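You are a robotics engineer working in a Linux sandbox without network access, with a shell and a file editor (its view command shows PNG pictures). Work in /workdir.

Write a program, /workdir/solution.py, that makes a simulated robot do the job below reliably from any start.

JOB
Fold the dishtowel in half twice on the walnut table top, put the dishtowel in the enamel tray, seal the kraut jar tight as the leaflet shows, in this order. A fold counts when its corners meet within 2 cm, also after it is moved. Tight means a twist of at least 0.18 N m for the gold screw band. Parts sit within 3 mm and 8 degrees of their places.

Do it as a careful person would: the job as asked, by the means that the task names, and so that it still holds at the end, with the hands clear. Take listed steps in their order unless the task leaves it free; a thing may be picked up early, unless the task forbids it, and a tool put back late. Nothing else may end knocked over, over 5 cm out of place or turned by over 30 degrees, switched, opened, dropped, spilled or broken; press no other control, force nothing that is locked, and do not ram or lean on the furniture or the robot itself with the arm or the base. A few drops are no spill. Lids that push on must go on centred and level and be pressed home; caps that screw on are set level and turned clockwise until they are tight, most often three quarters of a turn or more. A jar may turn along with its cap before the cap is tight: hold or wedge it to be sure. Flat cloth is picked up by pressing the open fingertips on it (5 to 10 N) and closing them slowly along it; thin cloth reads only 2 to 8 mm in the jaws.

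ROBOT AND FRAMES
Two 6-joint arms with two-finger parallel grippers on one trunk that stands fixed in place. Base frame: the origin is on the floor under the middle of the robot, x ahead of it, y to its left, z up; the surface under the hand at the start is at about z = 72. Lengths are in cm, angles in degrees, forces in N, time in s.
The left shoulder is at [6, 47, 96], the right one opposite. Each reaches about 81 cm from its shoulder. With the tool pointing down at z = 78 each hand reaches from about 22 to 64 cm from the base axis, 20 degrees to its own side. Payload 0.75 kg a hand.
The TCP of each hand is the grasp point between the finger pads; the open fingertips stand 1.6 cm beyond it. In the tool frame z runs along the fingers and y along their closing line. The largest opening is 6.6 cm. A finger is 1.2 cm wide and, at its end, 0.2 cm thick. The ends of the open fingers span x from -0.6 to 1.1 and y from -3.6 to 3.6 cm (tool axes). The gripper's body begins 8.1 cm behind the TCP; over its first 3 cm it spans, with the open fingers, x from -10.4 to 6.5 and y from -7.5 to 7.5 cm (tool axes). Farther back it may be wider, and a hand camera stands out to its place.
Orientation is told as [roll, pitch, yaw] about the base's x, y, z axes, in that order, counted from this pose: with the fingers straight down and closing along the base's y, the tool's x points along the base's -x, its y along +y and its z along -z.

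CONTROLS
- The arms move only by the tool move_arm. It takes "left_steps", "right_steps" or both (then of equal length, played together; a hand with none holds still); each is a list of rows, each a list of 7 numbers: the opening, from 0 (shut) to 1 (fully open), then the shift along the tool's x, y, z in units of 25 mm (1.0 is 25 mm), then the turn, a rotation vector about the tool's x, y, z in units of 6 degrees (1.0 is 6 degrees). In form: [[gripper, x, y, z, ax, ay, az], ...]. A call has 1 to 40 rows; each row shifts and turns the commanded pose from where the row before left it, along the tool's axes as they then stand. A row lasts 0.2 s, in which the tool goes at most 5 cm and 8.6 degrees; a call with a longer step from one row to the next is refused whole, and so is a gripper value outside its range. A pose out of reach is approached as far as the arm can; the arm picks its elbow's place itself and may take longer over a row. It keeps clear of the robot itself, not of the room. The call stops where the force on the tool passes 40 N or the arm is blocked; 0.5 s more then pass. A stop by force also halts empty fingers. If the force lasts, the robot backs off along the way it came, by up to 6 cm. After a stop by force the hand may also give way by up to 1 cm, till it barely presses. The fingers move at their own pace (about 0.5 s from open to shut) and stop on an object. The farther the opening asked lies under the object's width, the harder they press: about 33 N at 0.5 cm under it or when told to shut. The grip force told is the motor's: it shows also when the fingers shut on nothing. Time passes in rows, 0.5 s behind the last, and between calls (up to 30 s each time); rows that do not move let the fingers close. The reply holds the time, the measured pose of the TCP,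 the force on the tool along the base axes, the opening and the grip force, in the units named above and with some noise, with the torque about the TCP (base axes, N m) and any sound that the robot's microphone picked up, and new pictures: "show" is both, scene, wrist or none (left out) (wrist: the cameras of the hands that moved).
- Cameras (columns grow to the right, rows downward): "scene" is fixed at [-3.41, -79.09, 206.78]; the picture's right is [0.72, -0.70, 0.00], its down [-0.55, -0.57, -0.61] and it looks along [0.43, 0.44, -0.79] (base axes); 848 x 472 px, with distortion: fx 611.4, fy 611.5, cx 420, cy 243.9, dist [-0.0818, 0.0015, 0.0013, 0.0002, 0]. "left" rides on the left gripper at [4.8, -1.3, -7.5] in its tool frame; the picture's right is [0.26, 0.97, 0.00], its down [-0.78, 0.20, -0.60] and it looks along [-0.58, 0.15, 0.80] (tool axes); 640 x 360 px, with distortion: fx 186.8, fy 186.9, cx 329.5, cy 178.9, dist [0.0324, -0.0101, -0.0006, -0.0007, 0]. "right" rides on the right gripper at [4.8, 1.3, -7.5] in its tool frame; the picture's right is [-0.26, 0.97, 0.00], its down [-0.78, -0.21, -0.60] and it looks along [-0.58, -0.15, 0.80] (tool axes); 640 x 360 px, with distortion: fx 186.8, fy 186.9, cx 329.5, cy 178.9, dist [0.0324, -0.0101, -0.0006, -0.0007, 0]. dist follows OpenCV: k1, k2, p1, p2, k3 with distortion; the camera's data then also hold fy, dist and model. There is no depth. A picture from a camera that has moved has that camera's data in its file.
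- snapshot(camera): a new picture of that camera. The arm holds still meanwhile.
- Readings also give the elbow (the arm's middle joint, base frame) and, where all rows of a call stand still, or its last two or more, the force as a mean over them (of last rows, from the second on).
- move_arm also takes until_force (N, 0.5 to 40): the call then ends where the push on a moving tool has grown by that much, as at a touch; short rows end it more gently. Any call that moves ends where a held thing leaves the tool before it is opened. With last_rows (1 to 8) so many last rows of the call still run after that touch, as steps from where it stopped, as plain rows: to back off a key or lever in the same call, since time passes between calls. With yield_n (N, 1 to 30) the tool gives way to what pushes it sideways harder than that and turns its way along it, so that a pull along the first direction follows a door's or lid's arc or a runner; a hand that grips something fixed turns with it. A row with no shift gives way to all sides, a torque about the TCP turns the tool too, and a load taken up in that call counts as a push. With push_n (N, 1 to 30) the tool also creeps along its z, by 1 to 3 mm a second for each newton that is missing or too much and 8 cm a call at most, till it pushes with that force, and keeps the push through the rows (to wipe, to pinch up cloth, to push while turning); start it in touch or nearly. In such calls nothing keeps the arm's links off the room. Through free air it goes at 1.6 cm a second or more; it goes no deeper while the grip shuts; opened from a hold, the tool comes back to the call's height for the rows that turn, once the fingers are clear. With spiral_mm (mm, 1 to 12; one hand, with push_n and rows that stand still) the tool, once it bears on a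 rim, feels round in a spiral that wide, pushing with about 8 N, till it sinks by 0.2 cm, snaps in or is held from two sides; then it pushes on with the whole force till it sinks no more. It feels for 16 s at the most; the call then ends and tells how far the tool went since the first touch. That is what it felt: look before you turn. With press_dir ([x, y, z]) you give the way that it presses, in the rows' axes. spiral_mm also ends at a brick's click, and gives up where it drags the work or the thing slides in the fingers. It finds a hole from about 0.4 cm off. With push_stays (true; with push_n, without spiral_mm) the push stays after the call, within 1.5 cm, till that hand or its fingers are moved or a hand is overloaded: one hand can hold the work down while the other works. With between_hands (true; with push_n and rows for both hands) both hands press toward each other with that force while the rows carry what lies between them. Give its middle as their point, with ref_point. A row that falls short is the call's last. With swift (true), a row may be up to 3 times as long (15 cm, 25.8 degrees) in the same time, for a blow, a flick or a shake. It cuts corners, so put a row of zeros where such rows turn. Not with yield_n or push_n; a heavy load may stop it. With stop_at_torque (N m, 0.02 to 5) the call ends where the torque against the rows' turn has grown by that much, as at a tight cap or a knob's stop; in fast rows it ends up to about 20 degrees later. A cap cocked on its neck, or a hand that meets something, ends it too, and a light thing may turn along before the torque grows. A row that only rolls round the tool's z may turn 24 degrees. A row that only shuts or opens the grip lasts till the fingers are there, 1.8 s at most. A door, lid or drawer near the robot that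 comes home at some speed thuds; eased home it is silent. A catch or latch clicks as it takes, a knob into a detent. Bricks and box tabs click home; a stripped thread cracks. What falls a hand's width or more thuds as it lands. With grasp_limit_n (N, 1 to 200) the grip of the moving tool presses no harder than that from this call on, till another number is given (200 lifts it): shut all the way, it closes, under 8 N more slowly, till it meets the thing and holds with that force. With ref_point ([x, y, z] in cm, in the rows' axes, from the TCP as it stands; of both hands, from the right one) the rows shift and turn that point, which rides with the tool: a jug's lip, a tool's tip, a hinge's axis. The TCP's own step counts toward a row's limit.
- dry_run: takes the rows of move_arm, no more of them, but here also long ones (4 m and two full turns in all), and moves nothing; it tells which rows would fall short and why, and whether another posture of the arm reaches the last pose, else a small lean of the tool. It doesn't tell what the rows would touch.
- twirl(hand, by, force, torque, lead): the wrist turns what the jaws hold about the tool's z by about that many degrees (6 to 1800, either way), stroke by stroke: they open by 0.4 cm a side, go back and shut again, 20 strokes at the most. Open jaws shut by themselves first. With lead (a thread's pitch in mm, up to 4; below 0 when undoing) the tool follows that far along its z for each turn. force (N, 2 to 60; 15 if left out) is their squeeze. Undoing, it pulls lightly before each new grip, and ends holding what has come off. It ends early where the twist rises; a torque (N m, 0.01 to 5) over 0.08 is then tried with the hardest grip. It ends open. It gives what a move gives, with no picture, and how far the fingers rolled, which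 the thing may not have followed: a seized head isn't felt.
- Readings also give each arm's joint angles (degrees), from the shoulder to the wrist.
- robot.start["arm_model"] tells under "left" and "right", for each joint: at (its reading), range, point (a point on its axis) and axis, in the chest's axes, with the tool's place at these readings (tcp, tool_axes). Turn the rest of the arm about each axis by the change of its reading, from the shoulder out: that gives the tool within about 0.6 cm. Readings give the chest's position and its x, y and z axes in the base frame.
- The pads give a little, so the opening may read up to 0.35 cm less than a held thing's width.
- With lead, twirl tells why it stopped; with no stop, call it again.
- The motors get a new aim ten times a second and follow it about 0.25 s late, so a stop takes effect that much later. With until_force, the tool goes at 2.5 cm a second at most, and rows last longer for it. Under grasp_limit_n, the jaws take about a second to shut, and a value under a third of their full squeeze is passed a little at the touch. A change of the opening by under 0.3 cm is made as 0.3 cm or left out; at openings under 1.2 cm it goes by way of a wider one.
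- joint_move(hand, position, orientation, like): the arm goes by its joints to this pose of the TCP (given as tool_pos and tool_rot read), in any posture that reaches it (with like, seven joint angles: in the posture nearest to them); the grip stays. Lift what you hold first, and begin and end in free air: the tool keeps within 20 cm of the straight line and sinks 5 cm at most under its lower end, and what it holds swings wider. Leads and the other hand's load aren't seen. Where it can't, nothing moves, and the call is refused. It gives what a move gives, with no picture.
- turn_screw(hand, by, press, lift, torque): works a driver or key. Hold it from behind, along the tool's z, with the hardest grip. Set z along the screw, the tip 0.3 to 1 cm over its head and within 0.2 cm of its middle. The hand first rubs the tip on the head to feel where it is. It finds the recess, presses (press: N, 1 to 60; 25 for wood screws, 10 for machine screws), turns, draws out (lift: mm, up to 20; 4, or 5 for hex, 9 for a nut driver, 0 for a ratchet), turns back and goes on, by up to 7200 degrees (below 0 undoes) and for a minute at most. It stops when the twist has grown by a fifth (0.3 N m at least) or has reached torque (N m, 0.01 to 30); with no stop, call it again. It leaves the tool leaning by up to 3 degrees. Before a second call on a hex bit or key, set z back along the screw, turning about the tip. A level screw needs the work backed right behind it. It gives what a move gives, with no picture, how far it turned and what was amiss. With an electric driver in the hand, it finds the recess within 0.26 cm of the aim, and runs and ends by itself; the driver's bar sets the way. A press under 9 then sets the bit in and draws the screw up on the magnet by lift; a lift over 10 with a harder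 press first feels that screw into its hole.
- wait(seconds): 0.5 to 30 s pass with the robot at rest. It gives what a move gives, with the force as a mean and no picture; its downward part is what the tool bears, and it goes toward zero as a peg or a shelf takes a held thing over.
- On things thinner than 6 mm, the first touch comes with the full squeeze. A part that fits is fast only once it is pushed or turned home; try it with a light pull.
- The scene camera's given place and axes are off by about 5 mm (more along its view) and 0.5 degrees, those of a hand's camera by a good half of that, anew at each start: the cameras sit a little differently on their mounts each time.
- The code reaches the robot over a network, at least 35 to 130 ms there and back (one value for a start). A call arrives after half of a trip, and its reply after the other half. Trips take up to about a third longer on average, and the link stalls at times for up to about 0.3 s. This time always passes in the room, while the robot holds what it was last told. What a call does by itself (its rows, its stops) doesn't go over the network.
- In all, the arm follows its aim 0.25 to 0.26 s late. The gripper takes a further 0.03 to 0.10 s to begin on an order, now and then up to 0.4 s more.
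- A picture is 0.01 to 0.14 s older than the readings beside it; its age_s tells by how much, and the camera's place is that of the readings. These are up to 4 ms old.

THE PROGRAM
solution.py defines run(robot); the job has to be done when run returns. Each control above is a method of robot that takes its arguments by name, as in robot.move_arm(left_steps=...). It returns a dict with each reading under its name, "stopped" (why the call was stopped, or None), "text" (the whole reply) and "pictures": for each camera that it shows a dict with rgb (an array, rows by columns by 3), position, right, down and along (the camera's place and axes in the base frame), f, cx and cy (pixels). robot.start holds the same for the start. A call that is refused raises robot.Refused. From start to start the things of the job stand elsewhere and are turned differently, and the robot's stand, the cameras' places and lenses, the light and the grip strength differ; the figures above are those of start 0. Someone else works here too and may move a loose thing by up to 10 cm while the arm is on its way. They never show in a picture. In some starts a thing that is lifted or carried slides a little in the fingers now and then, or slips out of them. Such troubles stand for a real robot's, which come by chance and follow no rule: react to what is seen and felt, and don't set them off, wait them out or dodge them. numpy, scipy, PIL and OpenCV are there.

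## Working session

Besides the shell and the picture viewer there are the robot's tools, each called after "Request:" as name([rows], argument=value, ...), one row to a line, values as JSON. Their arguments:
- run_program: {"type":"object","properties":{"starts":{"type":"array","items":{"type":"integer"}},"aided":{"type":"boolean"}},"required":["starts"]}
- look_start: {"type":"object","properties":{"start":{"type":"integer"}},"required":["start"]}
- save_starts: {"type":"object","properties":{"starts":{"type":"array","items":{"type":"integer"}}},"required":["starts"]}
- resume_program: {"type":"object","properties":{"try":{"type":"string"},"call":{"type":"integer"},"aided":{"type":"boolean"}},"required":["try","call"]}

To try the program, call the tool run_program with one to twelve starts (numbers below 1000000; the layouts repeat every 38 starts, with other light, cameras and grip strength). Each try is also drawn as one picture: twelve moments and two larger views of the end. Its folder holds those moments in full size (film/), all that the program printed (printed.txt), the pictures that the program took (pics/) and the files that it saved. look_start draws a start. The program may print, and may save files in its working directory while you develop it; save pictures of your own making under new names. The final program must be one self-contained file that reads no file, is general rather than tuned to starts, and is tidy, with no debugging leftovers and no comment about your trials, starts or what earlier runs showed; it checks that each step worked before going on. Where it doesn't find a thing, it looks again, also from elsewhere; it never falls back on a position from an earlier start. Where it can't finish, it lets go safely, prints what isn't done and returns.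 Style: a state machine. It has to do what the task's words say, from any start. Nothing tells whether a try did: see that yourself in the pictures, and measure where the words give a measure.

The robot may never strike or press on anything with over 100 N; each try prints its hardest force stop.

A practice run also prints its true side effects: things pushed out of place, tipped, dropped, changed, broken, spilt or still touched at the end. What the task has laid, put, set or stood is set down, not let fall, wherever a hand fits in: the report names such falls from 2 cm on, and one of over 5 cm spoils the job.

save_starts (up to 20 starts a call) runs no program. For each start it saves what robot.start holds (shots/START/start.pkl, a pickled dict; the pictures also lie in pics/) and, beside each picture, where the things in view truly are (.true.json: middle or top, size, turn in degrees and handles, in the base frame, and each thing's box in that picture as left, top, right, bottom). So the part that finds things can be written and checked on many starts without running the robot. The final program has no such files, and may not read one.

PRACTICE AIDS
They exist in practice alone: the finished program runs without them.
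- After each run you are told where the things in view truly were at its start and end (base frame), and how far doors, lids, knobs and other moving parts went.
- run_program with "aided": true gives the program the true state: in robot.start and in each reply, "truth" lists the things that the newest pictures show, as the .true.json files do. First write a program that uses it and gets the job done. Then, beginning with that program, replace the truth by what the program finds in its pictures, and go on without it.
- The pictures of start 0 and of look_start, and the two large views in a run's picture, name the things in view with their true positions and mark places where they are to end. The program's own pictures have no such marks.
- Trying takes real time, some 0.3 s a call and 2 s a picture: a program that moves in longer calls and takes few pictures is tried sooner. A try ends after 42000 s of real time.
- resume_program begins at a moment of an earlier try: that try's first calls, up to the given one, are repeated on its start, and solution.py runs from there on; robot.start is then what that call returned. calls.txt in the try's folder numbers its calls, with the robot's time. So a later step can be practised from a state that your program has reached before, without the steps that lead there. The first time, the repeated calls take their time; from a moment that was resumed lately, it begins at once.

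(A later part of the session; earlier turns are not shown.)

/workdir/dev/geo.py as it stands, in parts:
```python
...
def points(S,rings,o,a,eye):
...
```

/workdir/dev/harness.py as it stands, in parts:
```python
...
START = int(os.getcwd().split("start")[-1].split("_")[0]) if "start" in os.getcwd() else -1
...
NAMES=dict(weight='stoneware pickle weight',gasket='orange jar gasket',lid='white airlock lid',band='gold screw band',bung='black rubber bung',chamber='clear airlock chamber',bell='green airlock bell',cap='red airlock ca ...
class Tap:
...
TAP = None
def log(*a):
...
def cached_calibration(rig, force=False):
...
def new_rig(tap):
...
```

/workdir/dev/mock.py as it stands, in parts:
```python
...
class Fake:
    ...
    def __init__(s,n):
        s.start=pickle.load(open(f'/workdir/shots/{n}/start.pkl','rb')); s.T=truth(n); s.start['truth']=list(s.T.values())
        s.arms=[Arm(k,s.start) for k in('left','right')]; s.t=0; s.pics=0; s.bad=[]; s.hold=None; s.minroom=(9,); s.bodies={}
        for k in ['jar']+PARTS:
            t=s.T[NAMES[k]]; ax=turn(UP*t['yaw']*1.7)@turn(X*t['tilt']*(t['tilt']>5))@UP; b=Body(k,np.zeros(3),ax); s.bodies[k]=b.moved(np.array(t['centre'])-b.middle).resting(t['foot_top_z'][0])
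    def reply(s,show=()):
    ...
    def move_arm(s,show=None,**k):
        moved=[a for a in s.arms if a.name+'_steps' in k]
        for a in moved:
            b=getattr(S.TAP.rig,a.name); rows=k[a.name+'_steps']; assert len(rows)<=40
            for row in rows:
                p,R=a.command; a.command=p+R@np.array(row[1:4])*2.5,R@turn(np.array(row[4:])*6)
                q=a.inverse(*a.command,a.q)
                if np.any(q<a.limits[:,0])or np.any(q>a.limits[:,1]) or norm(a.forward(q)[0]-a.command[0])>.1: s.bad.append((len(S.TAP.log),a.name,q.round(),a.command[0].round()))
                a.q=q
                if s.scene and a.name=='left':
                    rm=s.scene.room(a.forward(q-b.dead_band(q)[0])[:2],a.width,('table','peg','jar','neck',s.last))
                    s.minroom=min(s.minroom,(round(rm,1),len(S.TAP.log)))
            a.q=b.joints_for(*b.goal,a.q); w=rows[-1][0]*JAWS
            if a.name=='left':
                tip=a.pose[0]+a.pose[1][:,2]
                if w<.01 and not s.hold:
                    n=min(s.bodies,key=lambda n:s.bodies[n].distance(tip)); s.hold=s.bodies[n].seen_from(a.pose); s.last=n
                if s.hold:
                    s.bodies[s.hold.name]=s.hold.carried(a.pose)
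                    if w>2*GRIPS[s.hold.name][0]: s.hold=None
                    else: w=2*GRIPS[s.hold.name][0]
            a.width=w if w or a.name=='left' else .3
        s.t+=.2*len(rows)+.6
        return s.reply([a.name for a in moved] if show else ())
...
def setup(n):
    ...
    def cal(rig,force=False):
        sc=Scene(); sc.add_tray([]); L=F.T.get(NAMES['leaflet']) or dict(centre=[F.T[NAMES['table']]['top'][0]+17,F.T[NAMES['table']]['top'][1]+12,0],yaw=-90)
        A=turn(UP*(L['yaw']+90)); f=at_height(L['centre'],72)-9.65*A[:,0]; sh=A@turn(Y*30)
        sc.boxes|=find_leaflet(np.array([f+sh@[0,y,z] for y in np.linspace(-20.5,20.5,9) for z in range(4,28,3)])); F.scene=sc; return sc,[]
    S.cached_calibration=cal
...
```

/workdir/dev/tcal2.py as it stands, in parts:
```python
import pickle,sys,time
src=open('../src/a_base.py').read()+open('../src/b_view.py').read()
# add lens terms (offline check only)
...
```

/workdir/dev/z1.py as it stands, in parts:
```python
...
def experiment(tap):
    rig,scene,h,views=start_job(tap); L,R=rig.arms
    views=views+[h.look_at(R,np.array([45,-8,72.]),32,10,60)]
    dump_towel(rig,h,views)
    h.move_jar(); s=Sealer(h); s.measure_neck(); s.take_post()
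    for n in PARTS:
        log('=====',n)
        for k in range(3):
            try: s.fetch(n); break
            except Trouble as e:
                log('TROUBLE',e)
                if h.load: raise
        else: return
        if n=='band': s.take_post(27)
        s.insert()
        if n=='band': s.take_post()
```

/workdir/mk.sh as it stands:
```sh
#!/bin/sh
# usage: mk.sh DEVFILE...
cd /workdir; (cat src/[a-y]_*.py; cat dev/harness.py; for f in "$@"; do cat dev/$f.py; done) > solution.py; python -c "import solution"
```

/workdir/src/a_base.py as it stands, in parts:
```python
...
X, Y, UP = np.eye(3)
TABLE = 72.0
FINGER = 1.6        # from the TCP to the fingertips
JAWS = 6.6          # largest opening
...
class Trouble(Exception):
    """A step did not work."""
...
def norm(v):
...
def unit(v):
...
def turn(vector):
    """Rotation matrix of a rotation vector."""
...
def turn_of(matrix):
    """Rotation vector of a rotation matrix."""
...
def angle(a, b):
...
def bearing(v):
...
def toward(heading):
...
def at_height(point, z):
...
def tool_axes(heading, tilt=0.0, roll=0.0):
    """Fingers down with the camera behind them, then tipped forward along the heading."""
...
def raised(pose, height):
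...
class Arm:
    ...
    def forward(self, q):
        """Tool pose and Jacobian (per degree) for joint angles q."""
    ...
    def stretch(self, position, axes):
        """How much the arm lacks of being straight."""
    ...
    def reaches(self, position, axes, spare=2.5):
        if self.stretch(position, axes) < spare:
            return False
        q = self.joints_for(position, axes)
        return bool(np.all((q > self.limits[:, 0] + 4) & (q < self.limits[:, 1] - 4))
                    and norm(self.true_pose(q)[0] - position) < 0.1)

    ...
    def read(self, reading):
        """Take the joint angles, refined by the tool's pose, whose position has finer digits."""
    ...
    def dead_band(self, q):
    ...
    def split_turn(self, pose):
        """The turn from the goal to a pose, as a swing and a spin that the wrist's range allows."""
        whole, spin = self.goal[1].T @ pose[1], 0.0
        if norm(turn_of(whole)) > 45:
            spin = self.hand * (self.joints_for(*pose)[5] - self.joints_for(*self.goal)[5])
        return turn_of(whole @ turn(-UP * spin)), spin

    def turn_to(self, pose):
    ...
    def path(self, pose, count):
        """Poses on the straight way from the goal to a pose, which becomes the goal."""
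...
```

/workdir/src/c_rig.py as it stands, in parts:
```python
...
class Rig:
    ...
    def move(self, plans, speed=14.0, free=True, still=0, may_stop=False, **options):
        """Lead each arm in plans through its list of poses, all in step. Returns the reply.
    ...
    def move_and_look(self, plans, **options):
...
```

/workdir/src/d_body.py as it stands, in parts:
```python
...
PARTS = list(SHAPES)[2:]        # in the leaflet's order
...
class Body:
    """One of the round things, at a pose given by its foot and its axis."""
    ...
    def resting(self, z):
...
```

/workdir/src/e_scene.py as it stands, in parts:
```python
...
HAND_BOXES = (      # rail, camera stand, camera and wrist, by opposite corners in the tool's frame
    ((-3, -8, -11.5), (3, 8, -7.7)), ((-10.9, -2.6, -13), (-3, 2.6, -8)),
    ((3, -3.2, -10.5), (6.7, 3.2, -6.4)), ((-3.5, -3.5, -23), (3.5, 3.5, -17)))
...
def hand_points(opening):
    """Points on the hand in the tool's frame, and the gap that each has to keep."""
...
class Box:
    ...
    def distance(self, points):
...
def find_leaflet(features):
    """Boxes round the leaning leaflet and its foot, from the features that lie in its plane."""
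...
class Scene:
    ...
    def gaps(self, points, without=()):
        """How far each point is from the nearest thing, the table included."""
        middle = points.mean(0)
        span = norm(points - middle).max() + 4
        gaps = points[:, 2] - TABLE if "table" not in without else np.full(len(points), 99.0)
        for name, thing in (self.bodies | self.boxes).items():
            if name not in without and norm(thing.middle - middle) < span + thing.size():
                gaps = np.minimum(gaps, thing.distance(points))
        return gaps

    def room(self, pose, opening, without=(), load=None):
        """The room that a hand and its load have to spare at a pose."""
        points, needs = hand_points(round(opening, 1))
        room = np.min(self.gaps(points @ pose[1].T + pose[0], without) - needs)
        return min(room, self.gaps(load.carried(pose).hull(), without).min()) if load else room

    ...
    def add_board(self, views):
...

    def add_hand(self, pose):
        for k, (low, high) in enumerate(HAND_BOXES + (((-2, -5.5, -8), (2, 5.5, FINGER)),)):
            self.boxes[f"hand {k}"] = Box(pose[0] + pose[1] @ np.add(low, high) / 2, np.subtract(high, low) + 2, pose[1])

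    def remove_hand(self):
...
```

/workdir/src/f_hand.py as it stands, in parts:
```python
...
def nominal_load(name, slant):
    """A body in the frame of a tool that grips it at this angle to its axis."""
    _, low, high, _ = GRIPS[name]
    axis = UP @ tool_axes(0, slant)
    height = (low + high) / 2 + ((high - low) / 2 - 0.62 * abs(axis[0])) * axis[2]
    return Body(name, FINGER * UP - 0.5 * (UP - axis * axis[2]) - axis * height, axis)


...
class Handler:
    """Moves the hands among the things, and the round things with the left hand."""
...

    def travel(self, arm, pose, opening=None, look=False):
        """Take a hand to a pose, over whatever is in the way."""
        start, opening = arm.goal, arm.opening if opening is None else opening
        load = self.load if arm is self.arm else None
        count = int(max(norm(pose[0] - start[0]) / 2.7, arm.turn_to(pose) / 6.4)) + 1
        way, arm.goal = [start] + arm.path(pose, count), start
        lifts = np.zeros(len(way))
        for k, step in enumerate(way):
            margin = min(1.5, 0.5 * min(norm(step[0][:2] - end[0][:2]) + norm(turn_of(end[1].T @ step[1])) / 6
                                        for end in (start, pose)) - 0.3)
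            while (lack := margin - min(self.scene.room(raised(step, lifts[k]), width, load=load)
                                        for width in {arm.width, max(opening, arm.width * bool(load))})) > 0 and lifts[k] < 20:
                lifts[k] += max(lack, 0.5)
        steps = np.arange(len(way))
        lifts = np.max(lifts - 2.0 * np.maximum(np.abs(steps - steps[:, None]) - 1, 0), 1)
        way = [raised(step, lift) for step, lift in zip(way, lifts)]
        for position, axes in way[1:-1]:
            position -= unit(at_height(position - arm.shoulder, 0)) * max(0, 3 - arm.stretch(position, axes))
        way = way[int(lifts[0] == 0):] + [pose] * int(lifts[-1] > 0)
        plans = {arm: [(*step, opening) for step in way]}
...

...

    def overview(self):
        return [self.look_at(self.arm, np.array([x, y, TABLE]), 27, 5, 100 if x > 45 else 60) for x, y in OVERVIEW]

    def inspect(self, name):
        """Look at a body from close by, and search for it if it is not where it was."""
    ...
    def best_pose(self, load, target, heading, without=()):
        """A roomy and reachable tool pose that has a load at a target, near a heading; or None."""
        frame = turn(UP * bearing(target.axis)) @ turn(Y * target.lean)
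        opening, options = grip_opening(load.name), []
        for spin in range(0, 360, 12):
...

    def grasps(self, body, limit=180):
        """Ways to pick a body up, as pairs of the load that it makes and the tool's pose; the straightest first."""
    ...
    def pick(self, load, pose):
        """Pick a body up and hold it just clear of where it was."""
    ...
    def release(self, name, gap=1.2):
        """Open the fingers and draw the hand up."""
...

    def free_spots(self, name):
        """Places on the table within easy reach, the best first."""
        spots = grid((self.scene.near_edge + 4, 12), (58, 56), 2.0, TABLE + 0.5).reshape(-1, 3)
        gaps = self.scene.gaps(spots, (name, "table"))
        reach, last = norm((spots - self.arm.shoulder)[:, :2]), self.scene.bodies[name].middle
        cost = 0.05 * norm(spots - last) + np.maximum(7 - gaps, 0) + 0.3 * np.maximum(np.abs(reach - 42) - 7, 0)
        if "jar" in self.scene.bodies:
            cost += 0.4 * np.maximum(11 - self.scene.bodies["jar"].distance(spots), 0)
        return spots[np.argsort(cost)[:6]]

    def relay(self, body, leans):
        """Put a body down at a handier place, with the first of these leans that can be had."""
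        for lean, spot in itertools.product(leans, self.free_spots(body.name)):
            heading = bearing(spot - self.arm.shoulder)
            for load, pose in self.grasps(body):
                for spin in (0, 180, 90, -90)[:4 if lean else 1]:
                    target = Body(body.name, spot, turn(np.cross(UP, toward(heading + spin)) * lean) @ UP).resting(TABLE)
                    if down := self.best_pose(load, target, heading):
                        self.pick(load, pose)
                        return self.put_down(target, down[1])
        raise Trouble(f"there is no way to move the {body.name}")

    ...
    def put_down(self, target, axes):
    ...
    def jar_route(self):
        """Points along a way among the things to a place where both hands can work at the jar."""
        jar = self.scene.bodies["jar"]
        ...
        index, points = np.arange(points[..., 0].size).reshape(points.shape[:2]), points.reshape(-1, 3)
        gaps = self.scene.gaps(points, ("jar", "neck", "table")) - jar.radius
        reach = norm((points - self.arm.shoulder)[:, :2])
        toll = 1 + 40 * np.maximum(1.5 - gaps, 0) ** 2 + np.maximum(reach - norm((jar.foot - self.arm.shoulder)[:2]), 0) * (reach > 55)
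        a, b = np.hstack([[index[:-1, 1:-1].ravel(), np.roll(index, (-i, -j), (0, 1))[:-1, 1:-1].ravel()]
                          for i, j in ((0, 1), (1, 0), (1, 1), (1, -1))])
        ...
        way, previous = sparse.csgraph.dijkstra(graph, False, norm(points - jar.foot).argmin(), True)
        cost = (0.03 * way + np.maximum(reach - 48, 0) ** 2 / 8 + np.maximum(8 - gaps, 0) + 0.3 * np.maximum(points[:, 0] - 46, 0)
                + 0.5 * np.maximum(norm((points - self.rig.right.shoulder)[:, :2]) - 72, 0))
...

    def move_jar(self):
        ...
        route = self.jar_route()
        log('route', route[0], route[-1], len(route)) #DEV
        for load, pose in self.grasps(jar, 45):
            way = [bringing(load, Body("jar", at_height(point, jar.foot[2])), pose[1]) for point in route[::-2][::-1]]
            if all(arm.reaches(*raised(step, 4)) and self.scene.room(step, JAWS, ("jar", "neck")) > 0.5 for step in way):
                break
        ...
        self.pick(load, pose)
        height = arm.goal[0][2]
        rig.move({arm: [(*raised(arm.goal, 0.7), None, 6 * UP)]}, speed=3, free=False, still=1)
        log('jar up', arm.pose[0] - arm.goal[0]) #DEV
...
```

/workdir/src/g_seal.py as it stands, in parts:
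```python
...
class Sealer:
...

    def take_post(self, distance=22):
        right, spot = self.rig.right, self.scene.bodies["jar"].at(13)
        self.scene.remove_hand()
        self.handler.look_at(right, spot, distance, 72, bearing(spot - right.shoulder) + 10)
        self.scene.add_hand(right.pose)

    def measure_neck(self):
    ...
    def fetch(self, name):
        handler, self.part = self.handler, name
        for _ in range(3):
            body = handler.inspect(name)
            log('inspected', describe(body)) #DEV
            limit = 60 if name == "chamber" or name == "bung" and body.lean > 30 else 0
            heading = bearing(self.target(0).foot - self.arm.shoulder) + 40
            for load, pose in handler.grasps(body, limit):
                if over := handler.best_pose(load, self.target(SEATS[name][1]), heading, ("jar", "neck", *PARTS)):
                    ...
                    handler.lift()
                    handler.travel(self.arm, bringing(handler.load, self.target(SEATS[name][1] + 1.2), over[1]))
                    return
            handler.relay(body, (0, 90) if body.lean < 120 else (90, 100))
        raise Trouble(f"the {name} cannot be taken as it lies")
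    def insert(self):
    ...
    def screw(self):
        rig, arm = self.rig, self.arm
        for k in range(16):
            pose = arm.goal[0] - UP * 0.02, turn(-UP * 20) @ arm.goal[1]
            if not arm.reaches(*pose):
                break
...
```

```bash
cd /workdir && python3 - <<'E'
p='src/e_scene.py'; s=open(p).read()
s=s.replace('''        """How far each point is from the nearest thing, the table included."""
        middle = points.mean(0)
        span = norm(points - middle).max() + 4
        gaps = points[:, 2] - TABLE if "table" not in without else np.full(len(points), 99.0)
''','''        """How far each point is from the nearest thing."""
        middle, gaps = points.mean(0), np.full(len(points), 12.0)
        span = norm(points - middle).max() + 4
''')
s=s.replace('''        room = np.min(self.gaps(points @ pose[1].T + pose[0], without) - needs)
''','''        points = points @ pose[1].T + pose[0]
        if (over_table := np.min(points[:, 2] - TABLE - needs + needs.min())) < 0:
            return over_table
        room = np.min(self.gaps(points, without) - needs)
''')
open(p,'w').write(s)
p='src/f_hand.py'; s=open(p).read()
s=s.replace('(name, "table")','(name,)').replace('("jar", "neck", "table")','("jar", "neck")')
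s=s.replace('''    return Body(name, FINGER * UP - 0.5 * (UP - axis * axis[2]) - axis * height, axis)''','''    beyond = (UP - axis * axis[2]) * 0.55 / max(abs(axis[0]), 0.5)
    return Body(name, FINGER * UP - beyond - axis * height, axis)''')
s=s.replace('''        for lean, spot in itertools.product(leans, self.free_spots(body.name)):
            heading = bearing(spot - self.arm.shoulder)
            for load, pose in self.grasps(body):
                for spin in (0, 180, 90, -90)[:4 if lean else 1]:
                    target = Body(body.name, spot, turn(np.cross(UP, toward(heading + spin)) * lean) @ UP).resting(TABLE)
                    if down := self.best_pose(load, target, heading):
                        self.pick(load, pose)
                        return self.put_down(target, down[1])
''','''        grasps, spots = list(self.grasps(body)), self.free_spots(body.name)
        for lean, (load, pose), spot, spin in itertools.product(leans, grasps, spots, (0, 180, 90, -90)):
            heading = bearing(spot - self.arm.shoulder)
            target = Body(body.name, spot, turn(np.cross(UP, toward(heading + spin)) * lean) @ UP).resting(TABLE)
            if (lean or not spin) and abs(angle(load.axis, -UP) - lean) < 50 and (down := self.best_pose(load, target, heading)):
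                self.pick(load, pose)
                return self.put_down(target, down[1])
''').replace("[:6]]","[:9:3]]")
open(p,'w').write(s)
p='src/g_seal.py'; s=open(p).read()
s=s.replace('''limit = 60 if name == "chamber" or name == "bung" and body.lean > 30 else 0''','''limit = 60 if name == "chamber" or name == "bung" and body.lean > 30 else 40 * (name == "gasket")''')
open(p,'w').write(s)
p='dev/mock.py'; s=open(p).read()
s=s.replace('''s.minroom=min(s.minroom,(round(rm,1),len(S.TAP.log)))''','''
                    if rm<s.minroom[0]-.1:
                        P=a.forward(q-b.dead_band(q)[0]); P=hand_points(round(a.width,1))[0]@P[1].T+P[0]; al={k:v for k,v in (s.scene.bodies|s.scene.boxes).items() if k not in('peg','jar','neck',s.last)}
                        s.minroom=(float(round(rm,1)),len(S.TAP.log),min(al,key=lambda k:al[k].distance(P).min()),s.last)''').replace("('table','peg','jar','neck',s.last))\n                    \n","('peg','jar','neck',s.last))\n")
open(p,'w').write(s)
E
./mk.sh z1; export OMP_NUM_THREADS=1; timeout 550 python3 dev/mock.py "range(0,38,2)" > /tmp/a & timeout 550 python3 dev/mock.py "range(1,38,2)" > /tmp/b; wait; sort -n /tmp/a /tmp/b | cut -c1-230
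```

```text
0 ok t340 calls 213 pics 106 cpu 7 jar [40. 13.] room (-1.5, 206, 'chamber', 'cap') bad 0 [] picks 9 
1 ok t417 calls 200 pics 97 cpu 19 jar [43. 13.] room (-1.1, 181, 'band', 'bung') bad 274 [(191, 'left', array([  50.,   18.,  138., -178.,   18.,  -53.]), array([32., 16., 80.]))] picks 9 {' there is no way to move the chamber'}
2 ok t346 calls 214 pics 108 cpu 6 jar [33.  4.] room (-1.4, 147, 'band', 'bung') bad 420 [(126, 'left', array([  57.,   39.,   77.,    0.,   66., -176.]), array([33.,  5., 83.]))] picks 9 
3 ok t358 calls 205 pics 104 cpu 8 jar [41. 16.] room (-1.3, 172, 'band', 'bung') bad 0 [] picks 9 {' there is no way to move the bell'}
4 ok t295 calls 180 pics 96 cpu 6 jar [39. 11.] room (-1.3, 147, 'band', 'bung') bad 282 [(123, 'left', array([  47.,   35.,   83.,    0.,   64., -179.]), array([39., 12., 83.]))] picks 7 {' there is no way to move the bell'}
5 ok t399 calls 239 pics 116 cpu 8 jar [38. 11.] room (-1.3, 159, 'band', 'bung') bad 0 [] picks 11 
6 ok t374 calls 226 pics 111 cpu 7 jar [36.  8.] room (-1.4, 219, 'chamber', 'cap') bad 0 [] picks 10 
7 ok t451 calls 263 pics 120 cpu 12 jar [39. 12.] room (-1.2, 155, 'board', 'bung') bad 0 [] picks 15 {' the bung cannot be taken as it lies'}
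8 ok t390 calls 236 pics 114 cpu 10 jar [39.  8.] room (-1.4, 169, 'band', 'bung') bad 0 [] picks 11 
9 ok t384 calls 224 pics 109 cpu 7 jar [35.  5.] room (-1.3, 157, 'band', 'bung') bad 0 [] picks 10 
10 ok t339 calls 210 pics 103 cpu 7 jar [44. 14.] room (-1.4, 143, 'band', 'bung') bad 0 [] picks 9 
11 ok t405 calls 232 pics 110 cpu 9 jar [30.  3.] room (-1.3, 225, 'band', 'cap') bad 0 [] picks 11 
12 ok t361 calls 215 pics 106 cpu 7 jar [39. 17.] room (-1.2, 148, 'band', 'bung') bad 0 [] picks 9 
13 ok t340 calls 207 pics 100 cpu 6 jar [31.  6.] room (-1.3, 140, 'band', 'bung') bad 0 [] picks 9 
14 ok t94 calls 42 pics 24 cpu 2 jar [37. 10.] room (0.7, 36, 'hand 4', 'jar') bad 0 [] picks 1 {' there is no way to move the weight'}
15 ok t441 calls 250 pics 119 cpu 13 jar [40.  9.] room (-1.4, 170, 'band', 'bung') bad 0 [] picks 12 
16 ok t360 calls 223 pics 108 cpu 7 jar [41. 13.] room (-1.5, 216, 'chamber', 'cap') bad 0 [] picks 10 
17 ok t343 calls 213 pics 106 cpu 6 jar [37. 10.] room (-1.3, 146, 'band', 'bung') bad 0 [] picks 9 
18 ok t356 calls 209 pics 105 cpu 7 jar [42. 15.] room (-1.3, 156, 'band', 'bung') bad 0 [] picks 9 {' there is no way to move the cap'}
19 ok t346 calls 213 pics 106 cpu 6 jar [36.  9.] room (-1.3, 146, 'band', 'bung') bad 0 [] picks 9 
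20 ok t366 calls 222 pics 108 cpu 7 jar [42. 15.] room (-1.4, 215, 'chamber', 'cap') bad 0 [] picks 10 
21 ok t379 calls 225 pics 111 cpu 7 jar [35.  8.] room (-1.4, 218, 'chamber', 'cap') bad 0 [] picks 10 
22 ok t371 calls 225 pics 111 cpu 9 jar [40.  7.] room (-1.4, 158, 'band', 'bung') bad 0 [] picks 10 
23 ok t344 calls 212 pics 106 cpu 6 jar [38. 11.] room (-1.3, 145, 'band', 'bung') bad 0 [] picks 9 
24 ok t351 calls 214 pics 108 cpu 6 jar [40. 12.] room (-1.5, 207, 'chamber', 'cap') bad 457 [(123, 'left', array([  45.,   35.,   83.,    0.,   64., -176.]), array([40., 13., 83.]))] picks 9 
25 ok t376 calls 226 pics 111 cpu 7 jar [37. 11.] room (-1.3, 146, 'band', 'bung') bad 0 [] picks 10 
26 ok t355 calls 186 pics 95 cpu 21 jar [44. 13.] room (-1.4, 173, 'band', 'bung') bad 33 [(147, 'left', array([  52.,   18.,  142., -177.,   29., -110.]), array([31., 16., 81.]))] picks 8 {' there is no way to move the chamber'}
27 ok t99 calls 42 pics 24 cpu 2 jar [51. 24.] room (-0.2, 36, 'hand 1', 'jar') bad 0 [] picks 1 {' there is no way to move the weight'}
28 ok t350 calls 213 pics 106 cpu 7 jar [40.  6.] room (-1.4, 146, 'band', 'bung') bad 0 [] picks 9 
29 ok t352 calls 207 pics 100 cpu 6 jar [30.  5.] room (-1.5, 200, 'chamber', 'cap') bad 0 [] picks 9 
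30 ok t156 calls 82 pics 42 cpu 3 jar [36.  9.] room (-0.7, 48, 'hand 4', 'weight') bad 0 [] picks 3 {' there is no way to move the lid'}
31 ok t372 calls 224 pics 109 cpu 7 jar [36.  6.] room (-1.4, 144, 'band', 'bung') bad 0 [] picks 10 
32 ok t350 calls 193 pics 99 cpu 21 jar [38. 20.] room (-1.0, 160, 'band', 'bung') bad 0 [] picks 8 {' there is no way to move the bell'}
33 ok t207 calls 115 pics 56 cpu 5 jar [39. 12.] room (-1.0, 61, 'hand 4', 'weight') bad 0 [] picks 5 {' there is no way to move the band'}
34 ok t251 calls 137 pics 74 cpu 6 jar [40.  6.] room (-0.8, 47, 'hand 4', 'weight') bad 0 [] picks 5 {' there is no way to move the bung'}
35 ok t380 calls 227 pics 112 cpu 8 jar [32.  1.] room (-1.4, 160, 'band', 'bung') bad 0 [] picks 10 
36 ok t366 calls 223 pics 108 cpu 7 jar [41. 13.] room (-1.5, 216, 'chamber', 'cap') bad 0 [] picks 10 
37 ok t380 calls 225 pics 111 cpu 7 jar [38. 12.] room (-1.3, 158, 'band', 'bung') bad 0 [] picks 10 
```

```bash
cd /workdir && cat > dev/t.py <<'E'
import sys; sys.path.insert(0,'/workdir/dev')
from mock import *
for n,name in((3,'bell'),(4,'bell'),(14,'weight'),(18,'cap'),(27,'weight'),(30,'lid'),(33,'band'),(34,'bung'),(7,'bung'),(34,'chamber')):
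    F=setup(n); S.TAP=S.Tap(F); rig=S.new_rig(S.TAP); sc,_=S.cached_calibration(rig); sc.bodies=dict(F.bodies); sc.add_board([]); del sc.bodies['jar']; h=Handler(rig,sc); b=sc.bodies[name]; L=F.T.get(NAMES['leaflet'])
    print(n,name,b.middle,'lean',round(b.lean),'reach',norm((b.middle-rig.left.shoulder)[:2]).round(),L and (L['centre'],L['yaw']),{k:float(v.distance(b.middle).round(1)) for k,v in (sc.boxes|sc.bodies).items() if k!=name and v.distance(b.middle)<7},[round(angle(l.axis,-UP)) for l,p in h.grasps(b)])
E
python3 dev/t.py; python3 -c "
import pickle;print(pickle.load(open('/workdir/shots/3/start.pkl','rb'))['arm_model']['left']['range'])"; grep route /tmp/mock27.txt
```

```text
3 bell [69.7  31.   73.53] lean 0 reach 66.0 None {'leaflet': 1.4, 'leaflet foot': 0.5} []
4 bell [66.7  26.1  73.53] lean 0 reach 64.0 None {'leaflet': -0.3, 'leaflet foot': 0.5} []
14 weight [67.7 33.8 73. ] lean 0 reach 63.0 None {'leaflet': -0.1, 'leaflet foot': 0.0, 'lid': 4.5} []
18 cap [72.5  31.8  72.79] lean 0 reach 68.0 None {'leaflet': -0.1, 'leaflet foot': -0.2} []
27 weight [74.6 30.3 73. ] lean 0 reach 71.0 None {'leaflet foot': 3.8} []
30 lid [70.7 37.8 73. ] lean 0 reach 65.0 None {'leaflet': 2.8, 'leaflet foot': 1.3} []
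33 band [65.3  21.7  72.95] lean 0 reach 64.0 None {'leaflet': 0.6, 'leaflet foot': 0.3} []
34 bung [44.9  33.4  72.28] lean 65 reach 41.0 None {'board': 0.9, 'chamber holder': 2.9} []
7 bung [53.3 35.7 72.7] lean 90 reach 49.0 None {'board': 4.4} [80, 80, 85, 85, 90, 90, 95, 95, 100, 100]
34 chamber [69.   23.2  74.55] lean 0 reach 67.0 None {'leaflet': 2.6, 'leaflet foot': 2.3, 'board': 6.9} [30, 30, 35, 35, 40, 40, 45, 45, 50]
[[-175.0, 175.0], [-104.0, 70.0], [0.0, 0.0], [2.0, 178.0], [-175.0, 175.0], [-105.0, 126.0], [-175.0, 175.0]]
[19 t47] route [61.13 21.87 72.2 ] [51.33 23.67 73.2 ] 12
```

```bash
cd /workdir && python3 - <<'E'
p='src/a_base.py'; s=open(p).read()
s=s.replace('''        return bool(np.all((q > self.limits[:, 0] + 4) & (q < self.limits[:, 1] - 4))
                    and norm''','''        return bool(np.all((q > self.limits[:, 0] + 4) & (q < self.limits[:, 1] - 4)) and abs(q[3]) < 110 and q[4] > 18
                    and norm''')
s=s.replace("if norm(turn_of(whole)) > 45:","if norm(turn_of(whole)) > (45 if abs(self.q[5]) < 125 else 8):")
open(p,'w').write(s)
p='src/f_hand.py'; s=open(p).read()
a=s.index("    def travel("); b=s.index("    def overview(")
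s=s[:a]+'''    def hopping(self, way, margins, openings, load):
        """The poses of a way, raised where they would have less room than the margins."""
        lifts, steps = np.zeros(len(way)), np.arange(len(way))
        for k in steps:
            while lifts[k] < 20:
                lack = margins[k] - min(self.scene.room(raised(way[k], lifts[k]), width, load=load) for width in openings)
                if lack <= 0:
                    break
                lifts[k] += max(lack, 0.5)
        lifts = np.max(lifts - 2.0 * np.maximum(np.abs(steps - steps[:, None]) - 1, 0), 1)
        return [raised(step, lift) for step, lift in zip(way, lifts)]

    def travel(self, arm, pose, opening=None, look=False):
        """Take a hand to a pose, over whatever is in the way."""
        start, opening = arm.goal, arm.opening if opening is None else opening
        load = self.load if arm is self.arm else None
        count = int(max(norm(pose[0] - start[0]) / 2.7, arm.turn_to(pose) / 6.4)) + 1
        way, arm.goal = [start] + arm.path(pose, count), start
        margins = [min(1.5, *(norm(p[:2] - end[:2]) / 2 + norm(turn_of(axes.T @ r)) / 12 - 0.3 for end, axes in (start, pose)))
                   for p, r in way]
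        way = self.hopping(way, margins, [arm.width] if load else [arm.width, opening], load)
        for position, axes in way[1:-1]:
            position -= unit(at_height(position - arm.shoulder, 0)) * max(0, 3 - arm.stretch(position, axes))
        way = way[int(way[0][0][2] == start[0][2]):] + [pose] * int(way[-1][0][2] > pose[0][2] + 0.01)
        plans = {arm: [(*step, opening) for step in way]}
        return self.rig.move_and_look(plans, speed=20)[0] if look else self.rig.move(plans, speed=20, still=1)

    def viewpoint(self, arm, spot, distance, steep, heading):
        """A pose that sees a spot, as near as can be to this angle from the vertical and this heading."""
        sight = unit((1.8, 0, FINGER) - arm.mount[0])
        options = itertools.product(range(-180, 180, 15), range(-45, 46, 15), (0, 4, 8))
        for spin, lean, more in sorted(options, key=lambda o: abs(o[0]) / 4 + abs(o[1]) + 4 * o[2]):
            axes = tool_axes(heading + spin, steep + lean - angle(sight, UP))
            pose = spot - axes @ (arm.mount[0] + sight * (distance + more)), axes
            if arm.stretch(*pose) > 3 and self.scene.room(pose, JAWS) > 1.5 and arm.reaches(*pose):
                return pose
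        raise Trouble("there is no way to look at " + str(spot.round()))

    def look_at(self, arm, *sight):
        return self.travel(arm, self.viewpoint(arm, *sight), JAWS, look=True)

'''+s[b:]
s=s.replace('''        toll = 1 + 40 * np.maximum(1.5 - gaps, 0) ** 2 + np.maximum(reach - norm((jar.foot - self.arm.shoulder)[:2]), 0) * (reach > 55)
''','''        toll = np.interp(gaps, (0.3, 0.7, 2), (40, 6, 1)) + np.interp(reach, (58, 70, 74), (0, 2, 200))
''')
s=s.replace('''np.maximum(reach - 48, 0) ** 2 / 8 + np.maximum(8 - gaps, 0) +''','''np.maximum(reach - 49, 0) ** 2 / 4 + np.maximum(8 - gaps, 0) ** 2 / 4 +''')
a=s.index("        height = arm.goal[0][2]\n")
s=s[:a]+'''        del self.scene.bodies["neck"] if False else None
'''.replace("        del self.scene.bodies[\"neck\"] if False else None\n","")+'''        down = at_height(way[-1][0], arm.goal[0][2]), arm.goal[1]
        way = [(at_height(position, down[0][2] + 0.7), down[1]) for position, _ in [arm.goal] + way]
        way = [(*step, None, 6 * UP) for step in self.hopping(way, [0.4] * len(way), [arm.width], self.load)]
        log('jar lifts', max(w[0][2] for w in way) - down[0][2]) #DEV
        rig.move({arm: way[:1]}, speed=3, free=False, still=1)
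        log('jar up', arm.pose[0] - arm.goal[0]) #DEV
        rig.move({arm: way[1:]}, speed=12, free=False, still=1)
        log('jar there', arm.pose[0] - arm.goal[0], arm.width) #DEV
        rig.move({arm: [(*down, None, -UP)]}, speed=2, free=False, still=2)
        self.release("jar")
'''
open(p,'w').write(s)
p='src/g_seal.py'; s=open(p).read()
s=s.replace('''    def take_post(self, distance=22):''','''    def take_post(self, distance):''')
s=s.replace('''self.handler.look_at(right, spot, distance, 72, bearing(spot - right.shoulder) + 10)''','''self.handler.travel(right, self.handler.viewpoint(right, spot, distance, 72, bearing(spot - right.shoulder) + 25), JAWS)''')
s=s.replace('''        handler, self.part = self.handler, name
''','''        handler, self.part = self.handler, name
        self.take_post(36)
''')
s=s.replace('''over[1]))
                    return
''','''over[1]))
                    return self.take_post(22)
''')
s=s.replace('''self.arm.shoulder) + 40
''','''self.arm.shoulder) + (155 if name == "band" else 40)
''')
s=s.replace('''        rig, arm = self.rig, self.arm
        for k in range(16):''','''        rig, arm = self.rig, self.arm
        self.take_post(28)
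        for k in range(16):''').replace("if not arm.reaches(*pose):","if arm.q[5] < -150:")
open(p,'w').write(s)
p='dev/z1.py'; s=open(p).read()
s=s.replace("; s.take_post()\n","\n").replace("        if n=='band': s.take_post(27)\n","").replace("        if n=='band': s.take_post()\n","")
open(p,'w').write(s)
p='dev/mock.py'; s=open(p).read()
s=s.replace(".resting(t['foot_top_z'][0])",".resting(t['foot_top_z'][0] if t['tilt']<30 else 72)")
s=s.replace("['top'][1]+12,0]","['top'][1]+2,0]").replace("sc.boxes|=find_leaflet(np.array(","f0=f'/workdir/dev/cal/{n}.npy'\n        sc.boxes|=find_leaflet(np.load(f0) if os.path.exists(f0) else np.array(").replace("if s.scene and a.name=='left':","if s.scene and a.name=='left' and not b.push.any():")
open(p,'w').write(s)
E
./mk.sh z1; export OMP_NUM_THREADS=1; timeout 550 python3 dev/mock.py "range(0,38,2)" > /tmp/a & timeout 550 python3 dev/mock.py "range(1,38,2)" > /tmp/b; wait; sort -n /tmp/a /tmp/b | sed -e 's/array//g' -e 's/  */ /g' -e 's/calls.*cpu/cpu/' | cut -c1-200; grep -h "jar lifts" /tmp/mock*.txt | awk '$5>0.8'
```

```text
0 ok t371 cpu 7 jar [40. 13.] room (-1.0, 70, 'hand 4', 'gasket') bad 0 [] picks 9 
1 ok t437 cpu 11 jar [44. 10.] room (-1.1, 183, 'band', 'bung') bad 0 [] picks 11 
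2 ok t374 cpu 6 jar [33. 5.] room (-1.0, 200, 'chamber', 'bell') bad 0 [] picks 9 
3 ok t461 cpu 10 jar [41. 16.] room (-1.0, 238, 'chamber', 'bell') bad 0 [] picks 12 
4 ok t405 cpu 7 jar [41. 12.] room (-1.0, 213, 'chamber', 'bell') bad 0 [] picks 10 
5 ok t433 cpu 8 jar [40. 11.] room (-0.9, 67, 'hand 4', 'gasket') bad 0 [] picks 11 
6 ok t407 cpu 8 jar [36. 8.] room (-1.0, 48, 'hand 4', 'weight') bad 0 [] picks 10 
7 ok t474 cpu 9 jar [42. 13.] room (-1.1, 184, 'band', 'bung') bad 0 [] picks 12 
8 ok t407 cpu 8 jar [39. 6.] room (-0.9, 48, 'hand 4', 'weight') bad 0 [] picks 10 
9 ok t421 cpu 8 jar [35. 6.] room (-1.0, 48, 'hand 4', 'weight') bad 0 [] picks 10 
10 ok t372 cpu 7 jar [44. 14.] room (-1.0, 67, 'hand 4', 'gasket') bad 0 [] picks 9 
11 ok t417 cpu 8 jar [30. 4.] room (-1.1, 67, 'hand 4', 'gasket') bad 0 [] picks 10 
12 ok t438 cpu 10 jar [39. 17.] room (-0.9, 55, 'hand 4', 'weight') bad 0 [] picks 11 
13 ok t406 cpu 8 jar [33. 7.] room (-0.9, 213, 'chamber', 'bell') bad 0 [] picks 10 
14 ok t407 cpu 8 jar [40. 11.] room (-0.9, 61, 'hand 4', 'weight') bad 0 [] picks 10 
15 ok t479 cpu 11 jar [40. 7.] room (-0.9, 61, 'hand 4', 'weight') bad 0 [] picks 12 
16 ok t402 cpu 7 jar [42. 14.] room (-1.0, 213, 'chamber', 'bell') bad 0 [] picks 10 
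17 ok t375 cpu 6 jar [40. 11.] room (-0.9, 48, 'hand 4', 'weight') bad 0 [] picks 9 
18 ok t438 cpu 8 jar [42. 15.] room (-1.2, 223, 'cap', 'bell') bad 0 [] picks 11 
19 ok t375 cpu 7 jar [43. 14.] room (-1.0, 67, 'hand 4', 'gasket') bad 0 [] picks 9 
20 ok t399 cpu 8 jar [42. 15.] room (-1.0, 67, 'hand 4', 'gasket') bad 0 [] picks 10 
21 ok t407 cpu 7 jar [37. 8.] room (-0.9, 48, 'hand 4', 'weight') bad 0 [] picks 10 
22 ok t541 cpu 19 jar [40. 5.] room (-1.0, 48, 'hand 4', 'weight') bad 0 [] picks 17 {' the bell cannot be taken as it lies'}
23 ok t378 cpu 6 jar [40. 11.] room (-1.0, 70, 'hand 4', 'gasket') bad 0 [] picks 9 
24 ok t390 cpu 6 jar [40. 12.] room (-1.0, 200, 'chamber', 'bell') bad 0 [] picks 9 
25 ok t407 cpu 7 jar [40. 11.] room (-1.2, 73, 'hand 4', 'gasket') bad 0 [] picks 10 
26 ok t332 cpu 16 jar [44. 13.] room (-0.9, 61, 'hand 4', 'weight') bad 0 [] picks 8 {' there is no way to move the chamber'}
27 ok t415 cpu 8 jar [35. 8.] room (-1.1, 80, 'hand 4', 'gasket') bad 0 [] picks 10 
28 ok t380 cpu 7 jar [40. 8.] room (-1.0, 48, 'hand 4', 'weight') bad 0 [] picks 9 
29 ok t417 cpu 8 jar [30. 5.] room (-1.2, 67, 'hand 4', 'gasket') bad 0 [] picks 10 
30 ok t402 cpu 7 jar [37. 9.] room (-1.0, 67, 'hand 4', 'gasket') bad 0 [] picks 10 
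31 ok t431 cpu 8 jar [36. 7.] room (-1.0, 48, 'hand 4', 'weight') bad 0 [] picks 11 
32 ok t395 cpu 8 jar [38. 20.] room (-1.0, 212, 'chamber', 'bell') bad 0 [] picks 10 
33 ok t222 cpu 5 jar [40. 12.] room (-1.0, 80, 'hand 4', 'gasket') bad 0 [] picks 5 {' there is no way to move the band'}
34 ok t270 cpu 6 jar [40. 5.] room (-0.9, 48, 'hand 4', 'weight') bad 0 [] picks 5 {' there is no way to move the bung'}
35 ok t402 cpu 7 jar [32. 2.] room (-1.0, 48, 'hand 4', 'weight') bad 0 [] picks 10 
36 ok t404 cpu 7 jar [42. 13.] room (-1.1, 212, 'cap', 'bell') bad 0 [] picks 10 
37 ok t409 cpu 8 jar [39. 11.] room (-1.0, 80, 'hand 4', 'gasket') bad 0 [] picks 10 
[23 t58] jar lifts 5.9999980048661
```

```bash
cd /workdir && python3 - <<'E'
p='src/e_scene.py'; s=open(p).read()
a=s.index("    def add_hand(")
s=s[:a]+'''    def mind_hand(self, pose):
        """Count the hand that holds still among the things."""
        for k, (low, high) in enumerate(HAND_BOXES + (((-2, -5.5, -8), (2, 5.5, FINGER)),)):
            self.boxes[f"hand {k}"] = Box(pose[0] + pose[1] @ np.add(low, high) / 2, np.subtract(high, low) + 1, pose[1])
'''
open(p,'w').write(s)
p='src/f_hand.py'; s=open(p).read()
s=s.replace('''    def hopping(self''','''    def plan_for(self, arm):
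        self.scene.mind_hand(next(other for other in self.rig.arms if other is not arm).goal)

    def hopping(self''')
s=s.replace('''        start, opening = arm.goal, arm.opening if''','''        self.plan_for(arm)
        start, opening = arm.goal, arm.opening if''')
s=s.replace('''        sight = unit((1.8, 0, FINGER)''','''        self.plan_for(arm)
        sight = unit((1.8, 0, FINGER)''')
s=s.replace('''        frame = turn(UP * bearing(target.axis))''','''        self.plan_for(self.arm)
        frame = turn(UP * bearing(target.axis))''')
s=s.replace("np.maximum(8 - gaps, 0) ** 2 / 4","np.maximum(8 - gaps, 0) ** 2 / 3")
s=s.replace('''        log('route', route[0]''','''        for name in PARTS:
            if name in self.scene.bodies and norm((self.scene.bodies[name].middle - route[-1])[:2]) < 11 and name != "gasket":
                self.relay(self.inspect(name), (0, 90), route[-1])
        route = self.jar_route()
        log('route', route[0]''')
s=s.replace('''    def free_spots(self, name):
        """Places on the table within easy reach, the best first."""''','''    def free_spots(self, name, avoid):
        """Places on the table within easy reach and away from a point, the best first."""''')
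s=s.replace('''        if "jar" in self.scene.bodies:
            cost += 0.4 * np.maximum(11 - self.scene.bodies["jar"].distance(spots), 0)
''','''        cost += 0.6 * np.maximum(16 - norm(spots - avoid), 0)
''').replace("def relay(self, body, leans):","def relay(self, body, leans, avoid):").replace("self.free_spots(body.name)","self.free_spots(body.name, avoid)")
open(p,'w').write(s)
p='src/g_seal.py'; s=open(p).read()
s=s.replace("        self.scene.remove_hand()\n","").replace("        self.scene.add_hand(right.pose)\n","")
s=s.replace('''limit = 60 if name == "chamber" or name == "bung" and body.lean > 30 else 40 * (name == "gasket")''','''limit = {"weight": 0, "band": 0, "gasket": 40, "chamber": 60}.get(name, 60 if body.lean > 30 else 20)''')
s=s.replace("else (90, 100))",'else (90, 100), self.scene.bodies["jar"].foot)').replace("distance, 72,","distance, 76,")
open(p,'w').write(s)
E
./mk.sh z1; export OMP_NUM_THREADS=1; timeout 550 python3 dev/mock.py "[22,26,0]" > /tmp/a & timeout 550 python3 dev/mock.py "[3,11,27]" > /tmp/b; wait; sort -n /tmp/a /tmp/b | sed -e 's/array//g' -e 's/  */ /g' -e 's/calls.*cpu/cpu/' | cut -c1-200
```

```text
0 ok t371 cpu 7 jar [40. 13.] room (-4.3, 98, 'hand 3', 'lid') bad 0 [] picks 9 
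3 ok t438 cpu 9 jar [41. 16.] room (-4.3, 89, 'hand 3', 'gasket') bad 0 [] picks 11 
11 ok t393 cpu 8 jar [30. 4.] room (-4.2, 76, 'hand 3', 'gasket') bad 0 [] picks 9 
22 ok t406 cpu 8 jar [40. 10.] room (-4.2, 111, 'hand 3', 'lid') bad 0 [] picks 10 
26 ok t448 cpu 13 jar [44. 14.] room (-4.3, 115, 'hand 3', 'gasket') bad 0 [] picks 12 
27 ok t415 cpu 7 jar [35. 8.] room (-4.2, 89, 'hand 3', 'gasket') bad 0 [] picks 10 
```

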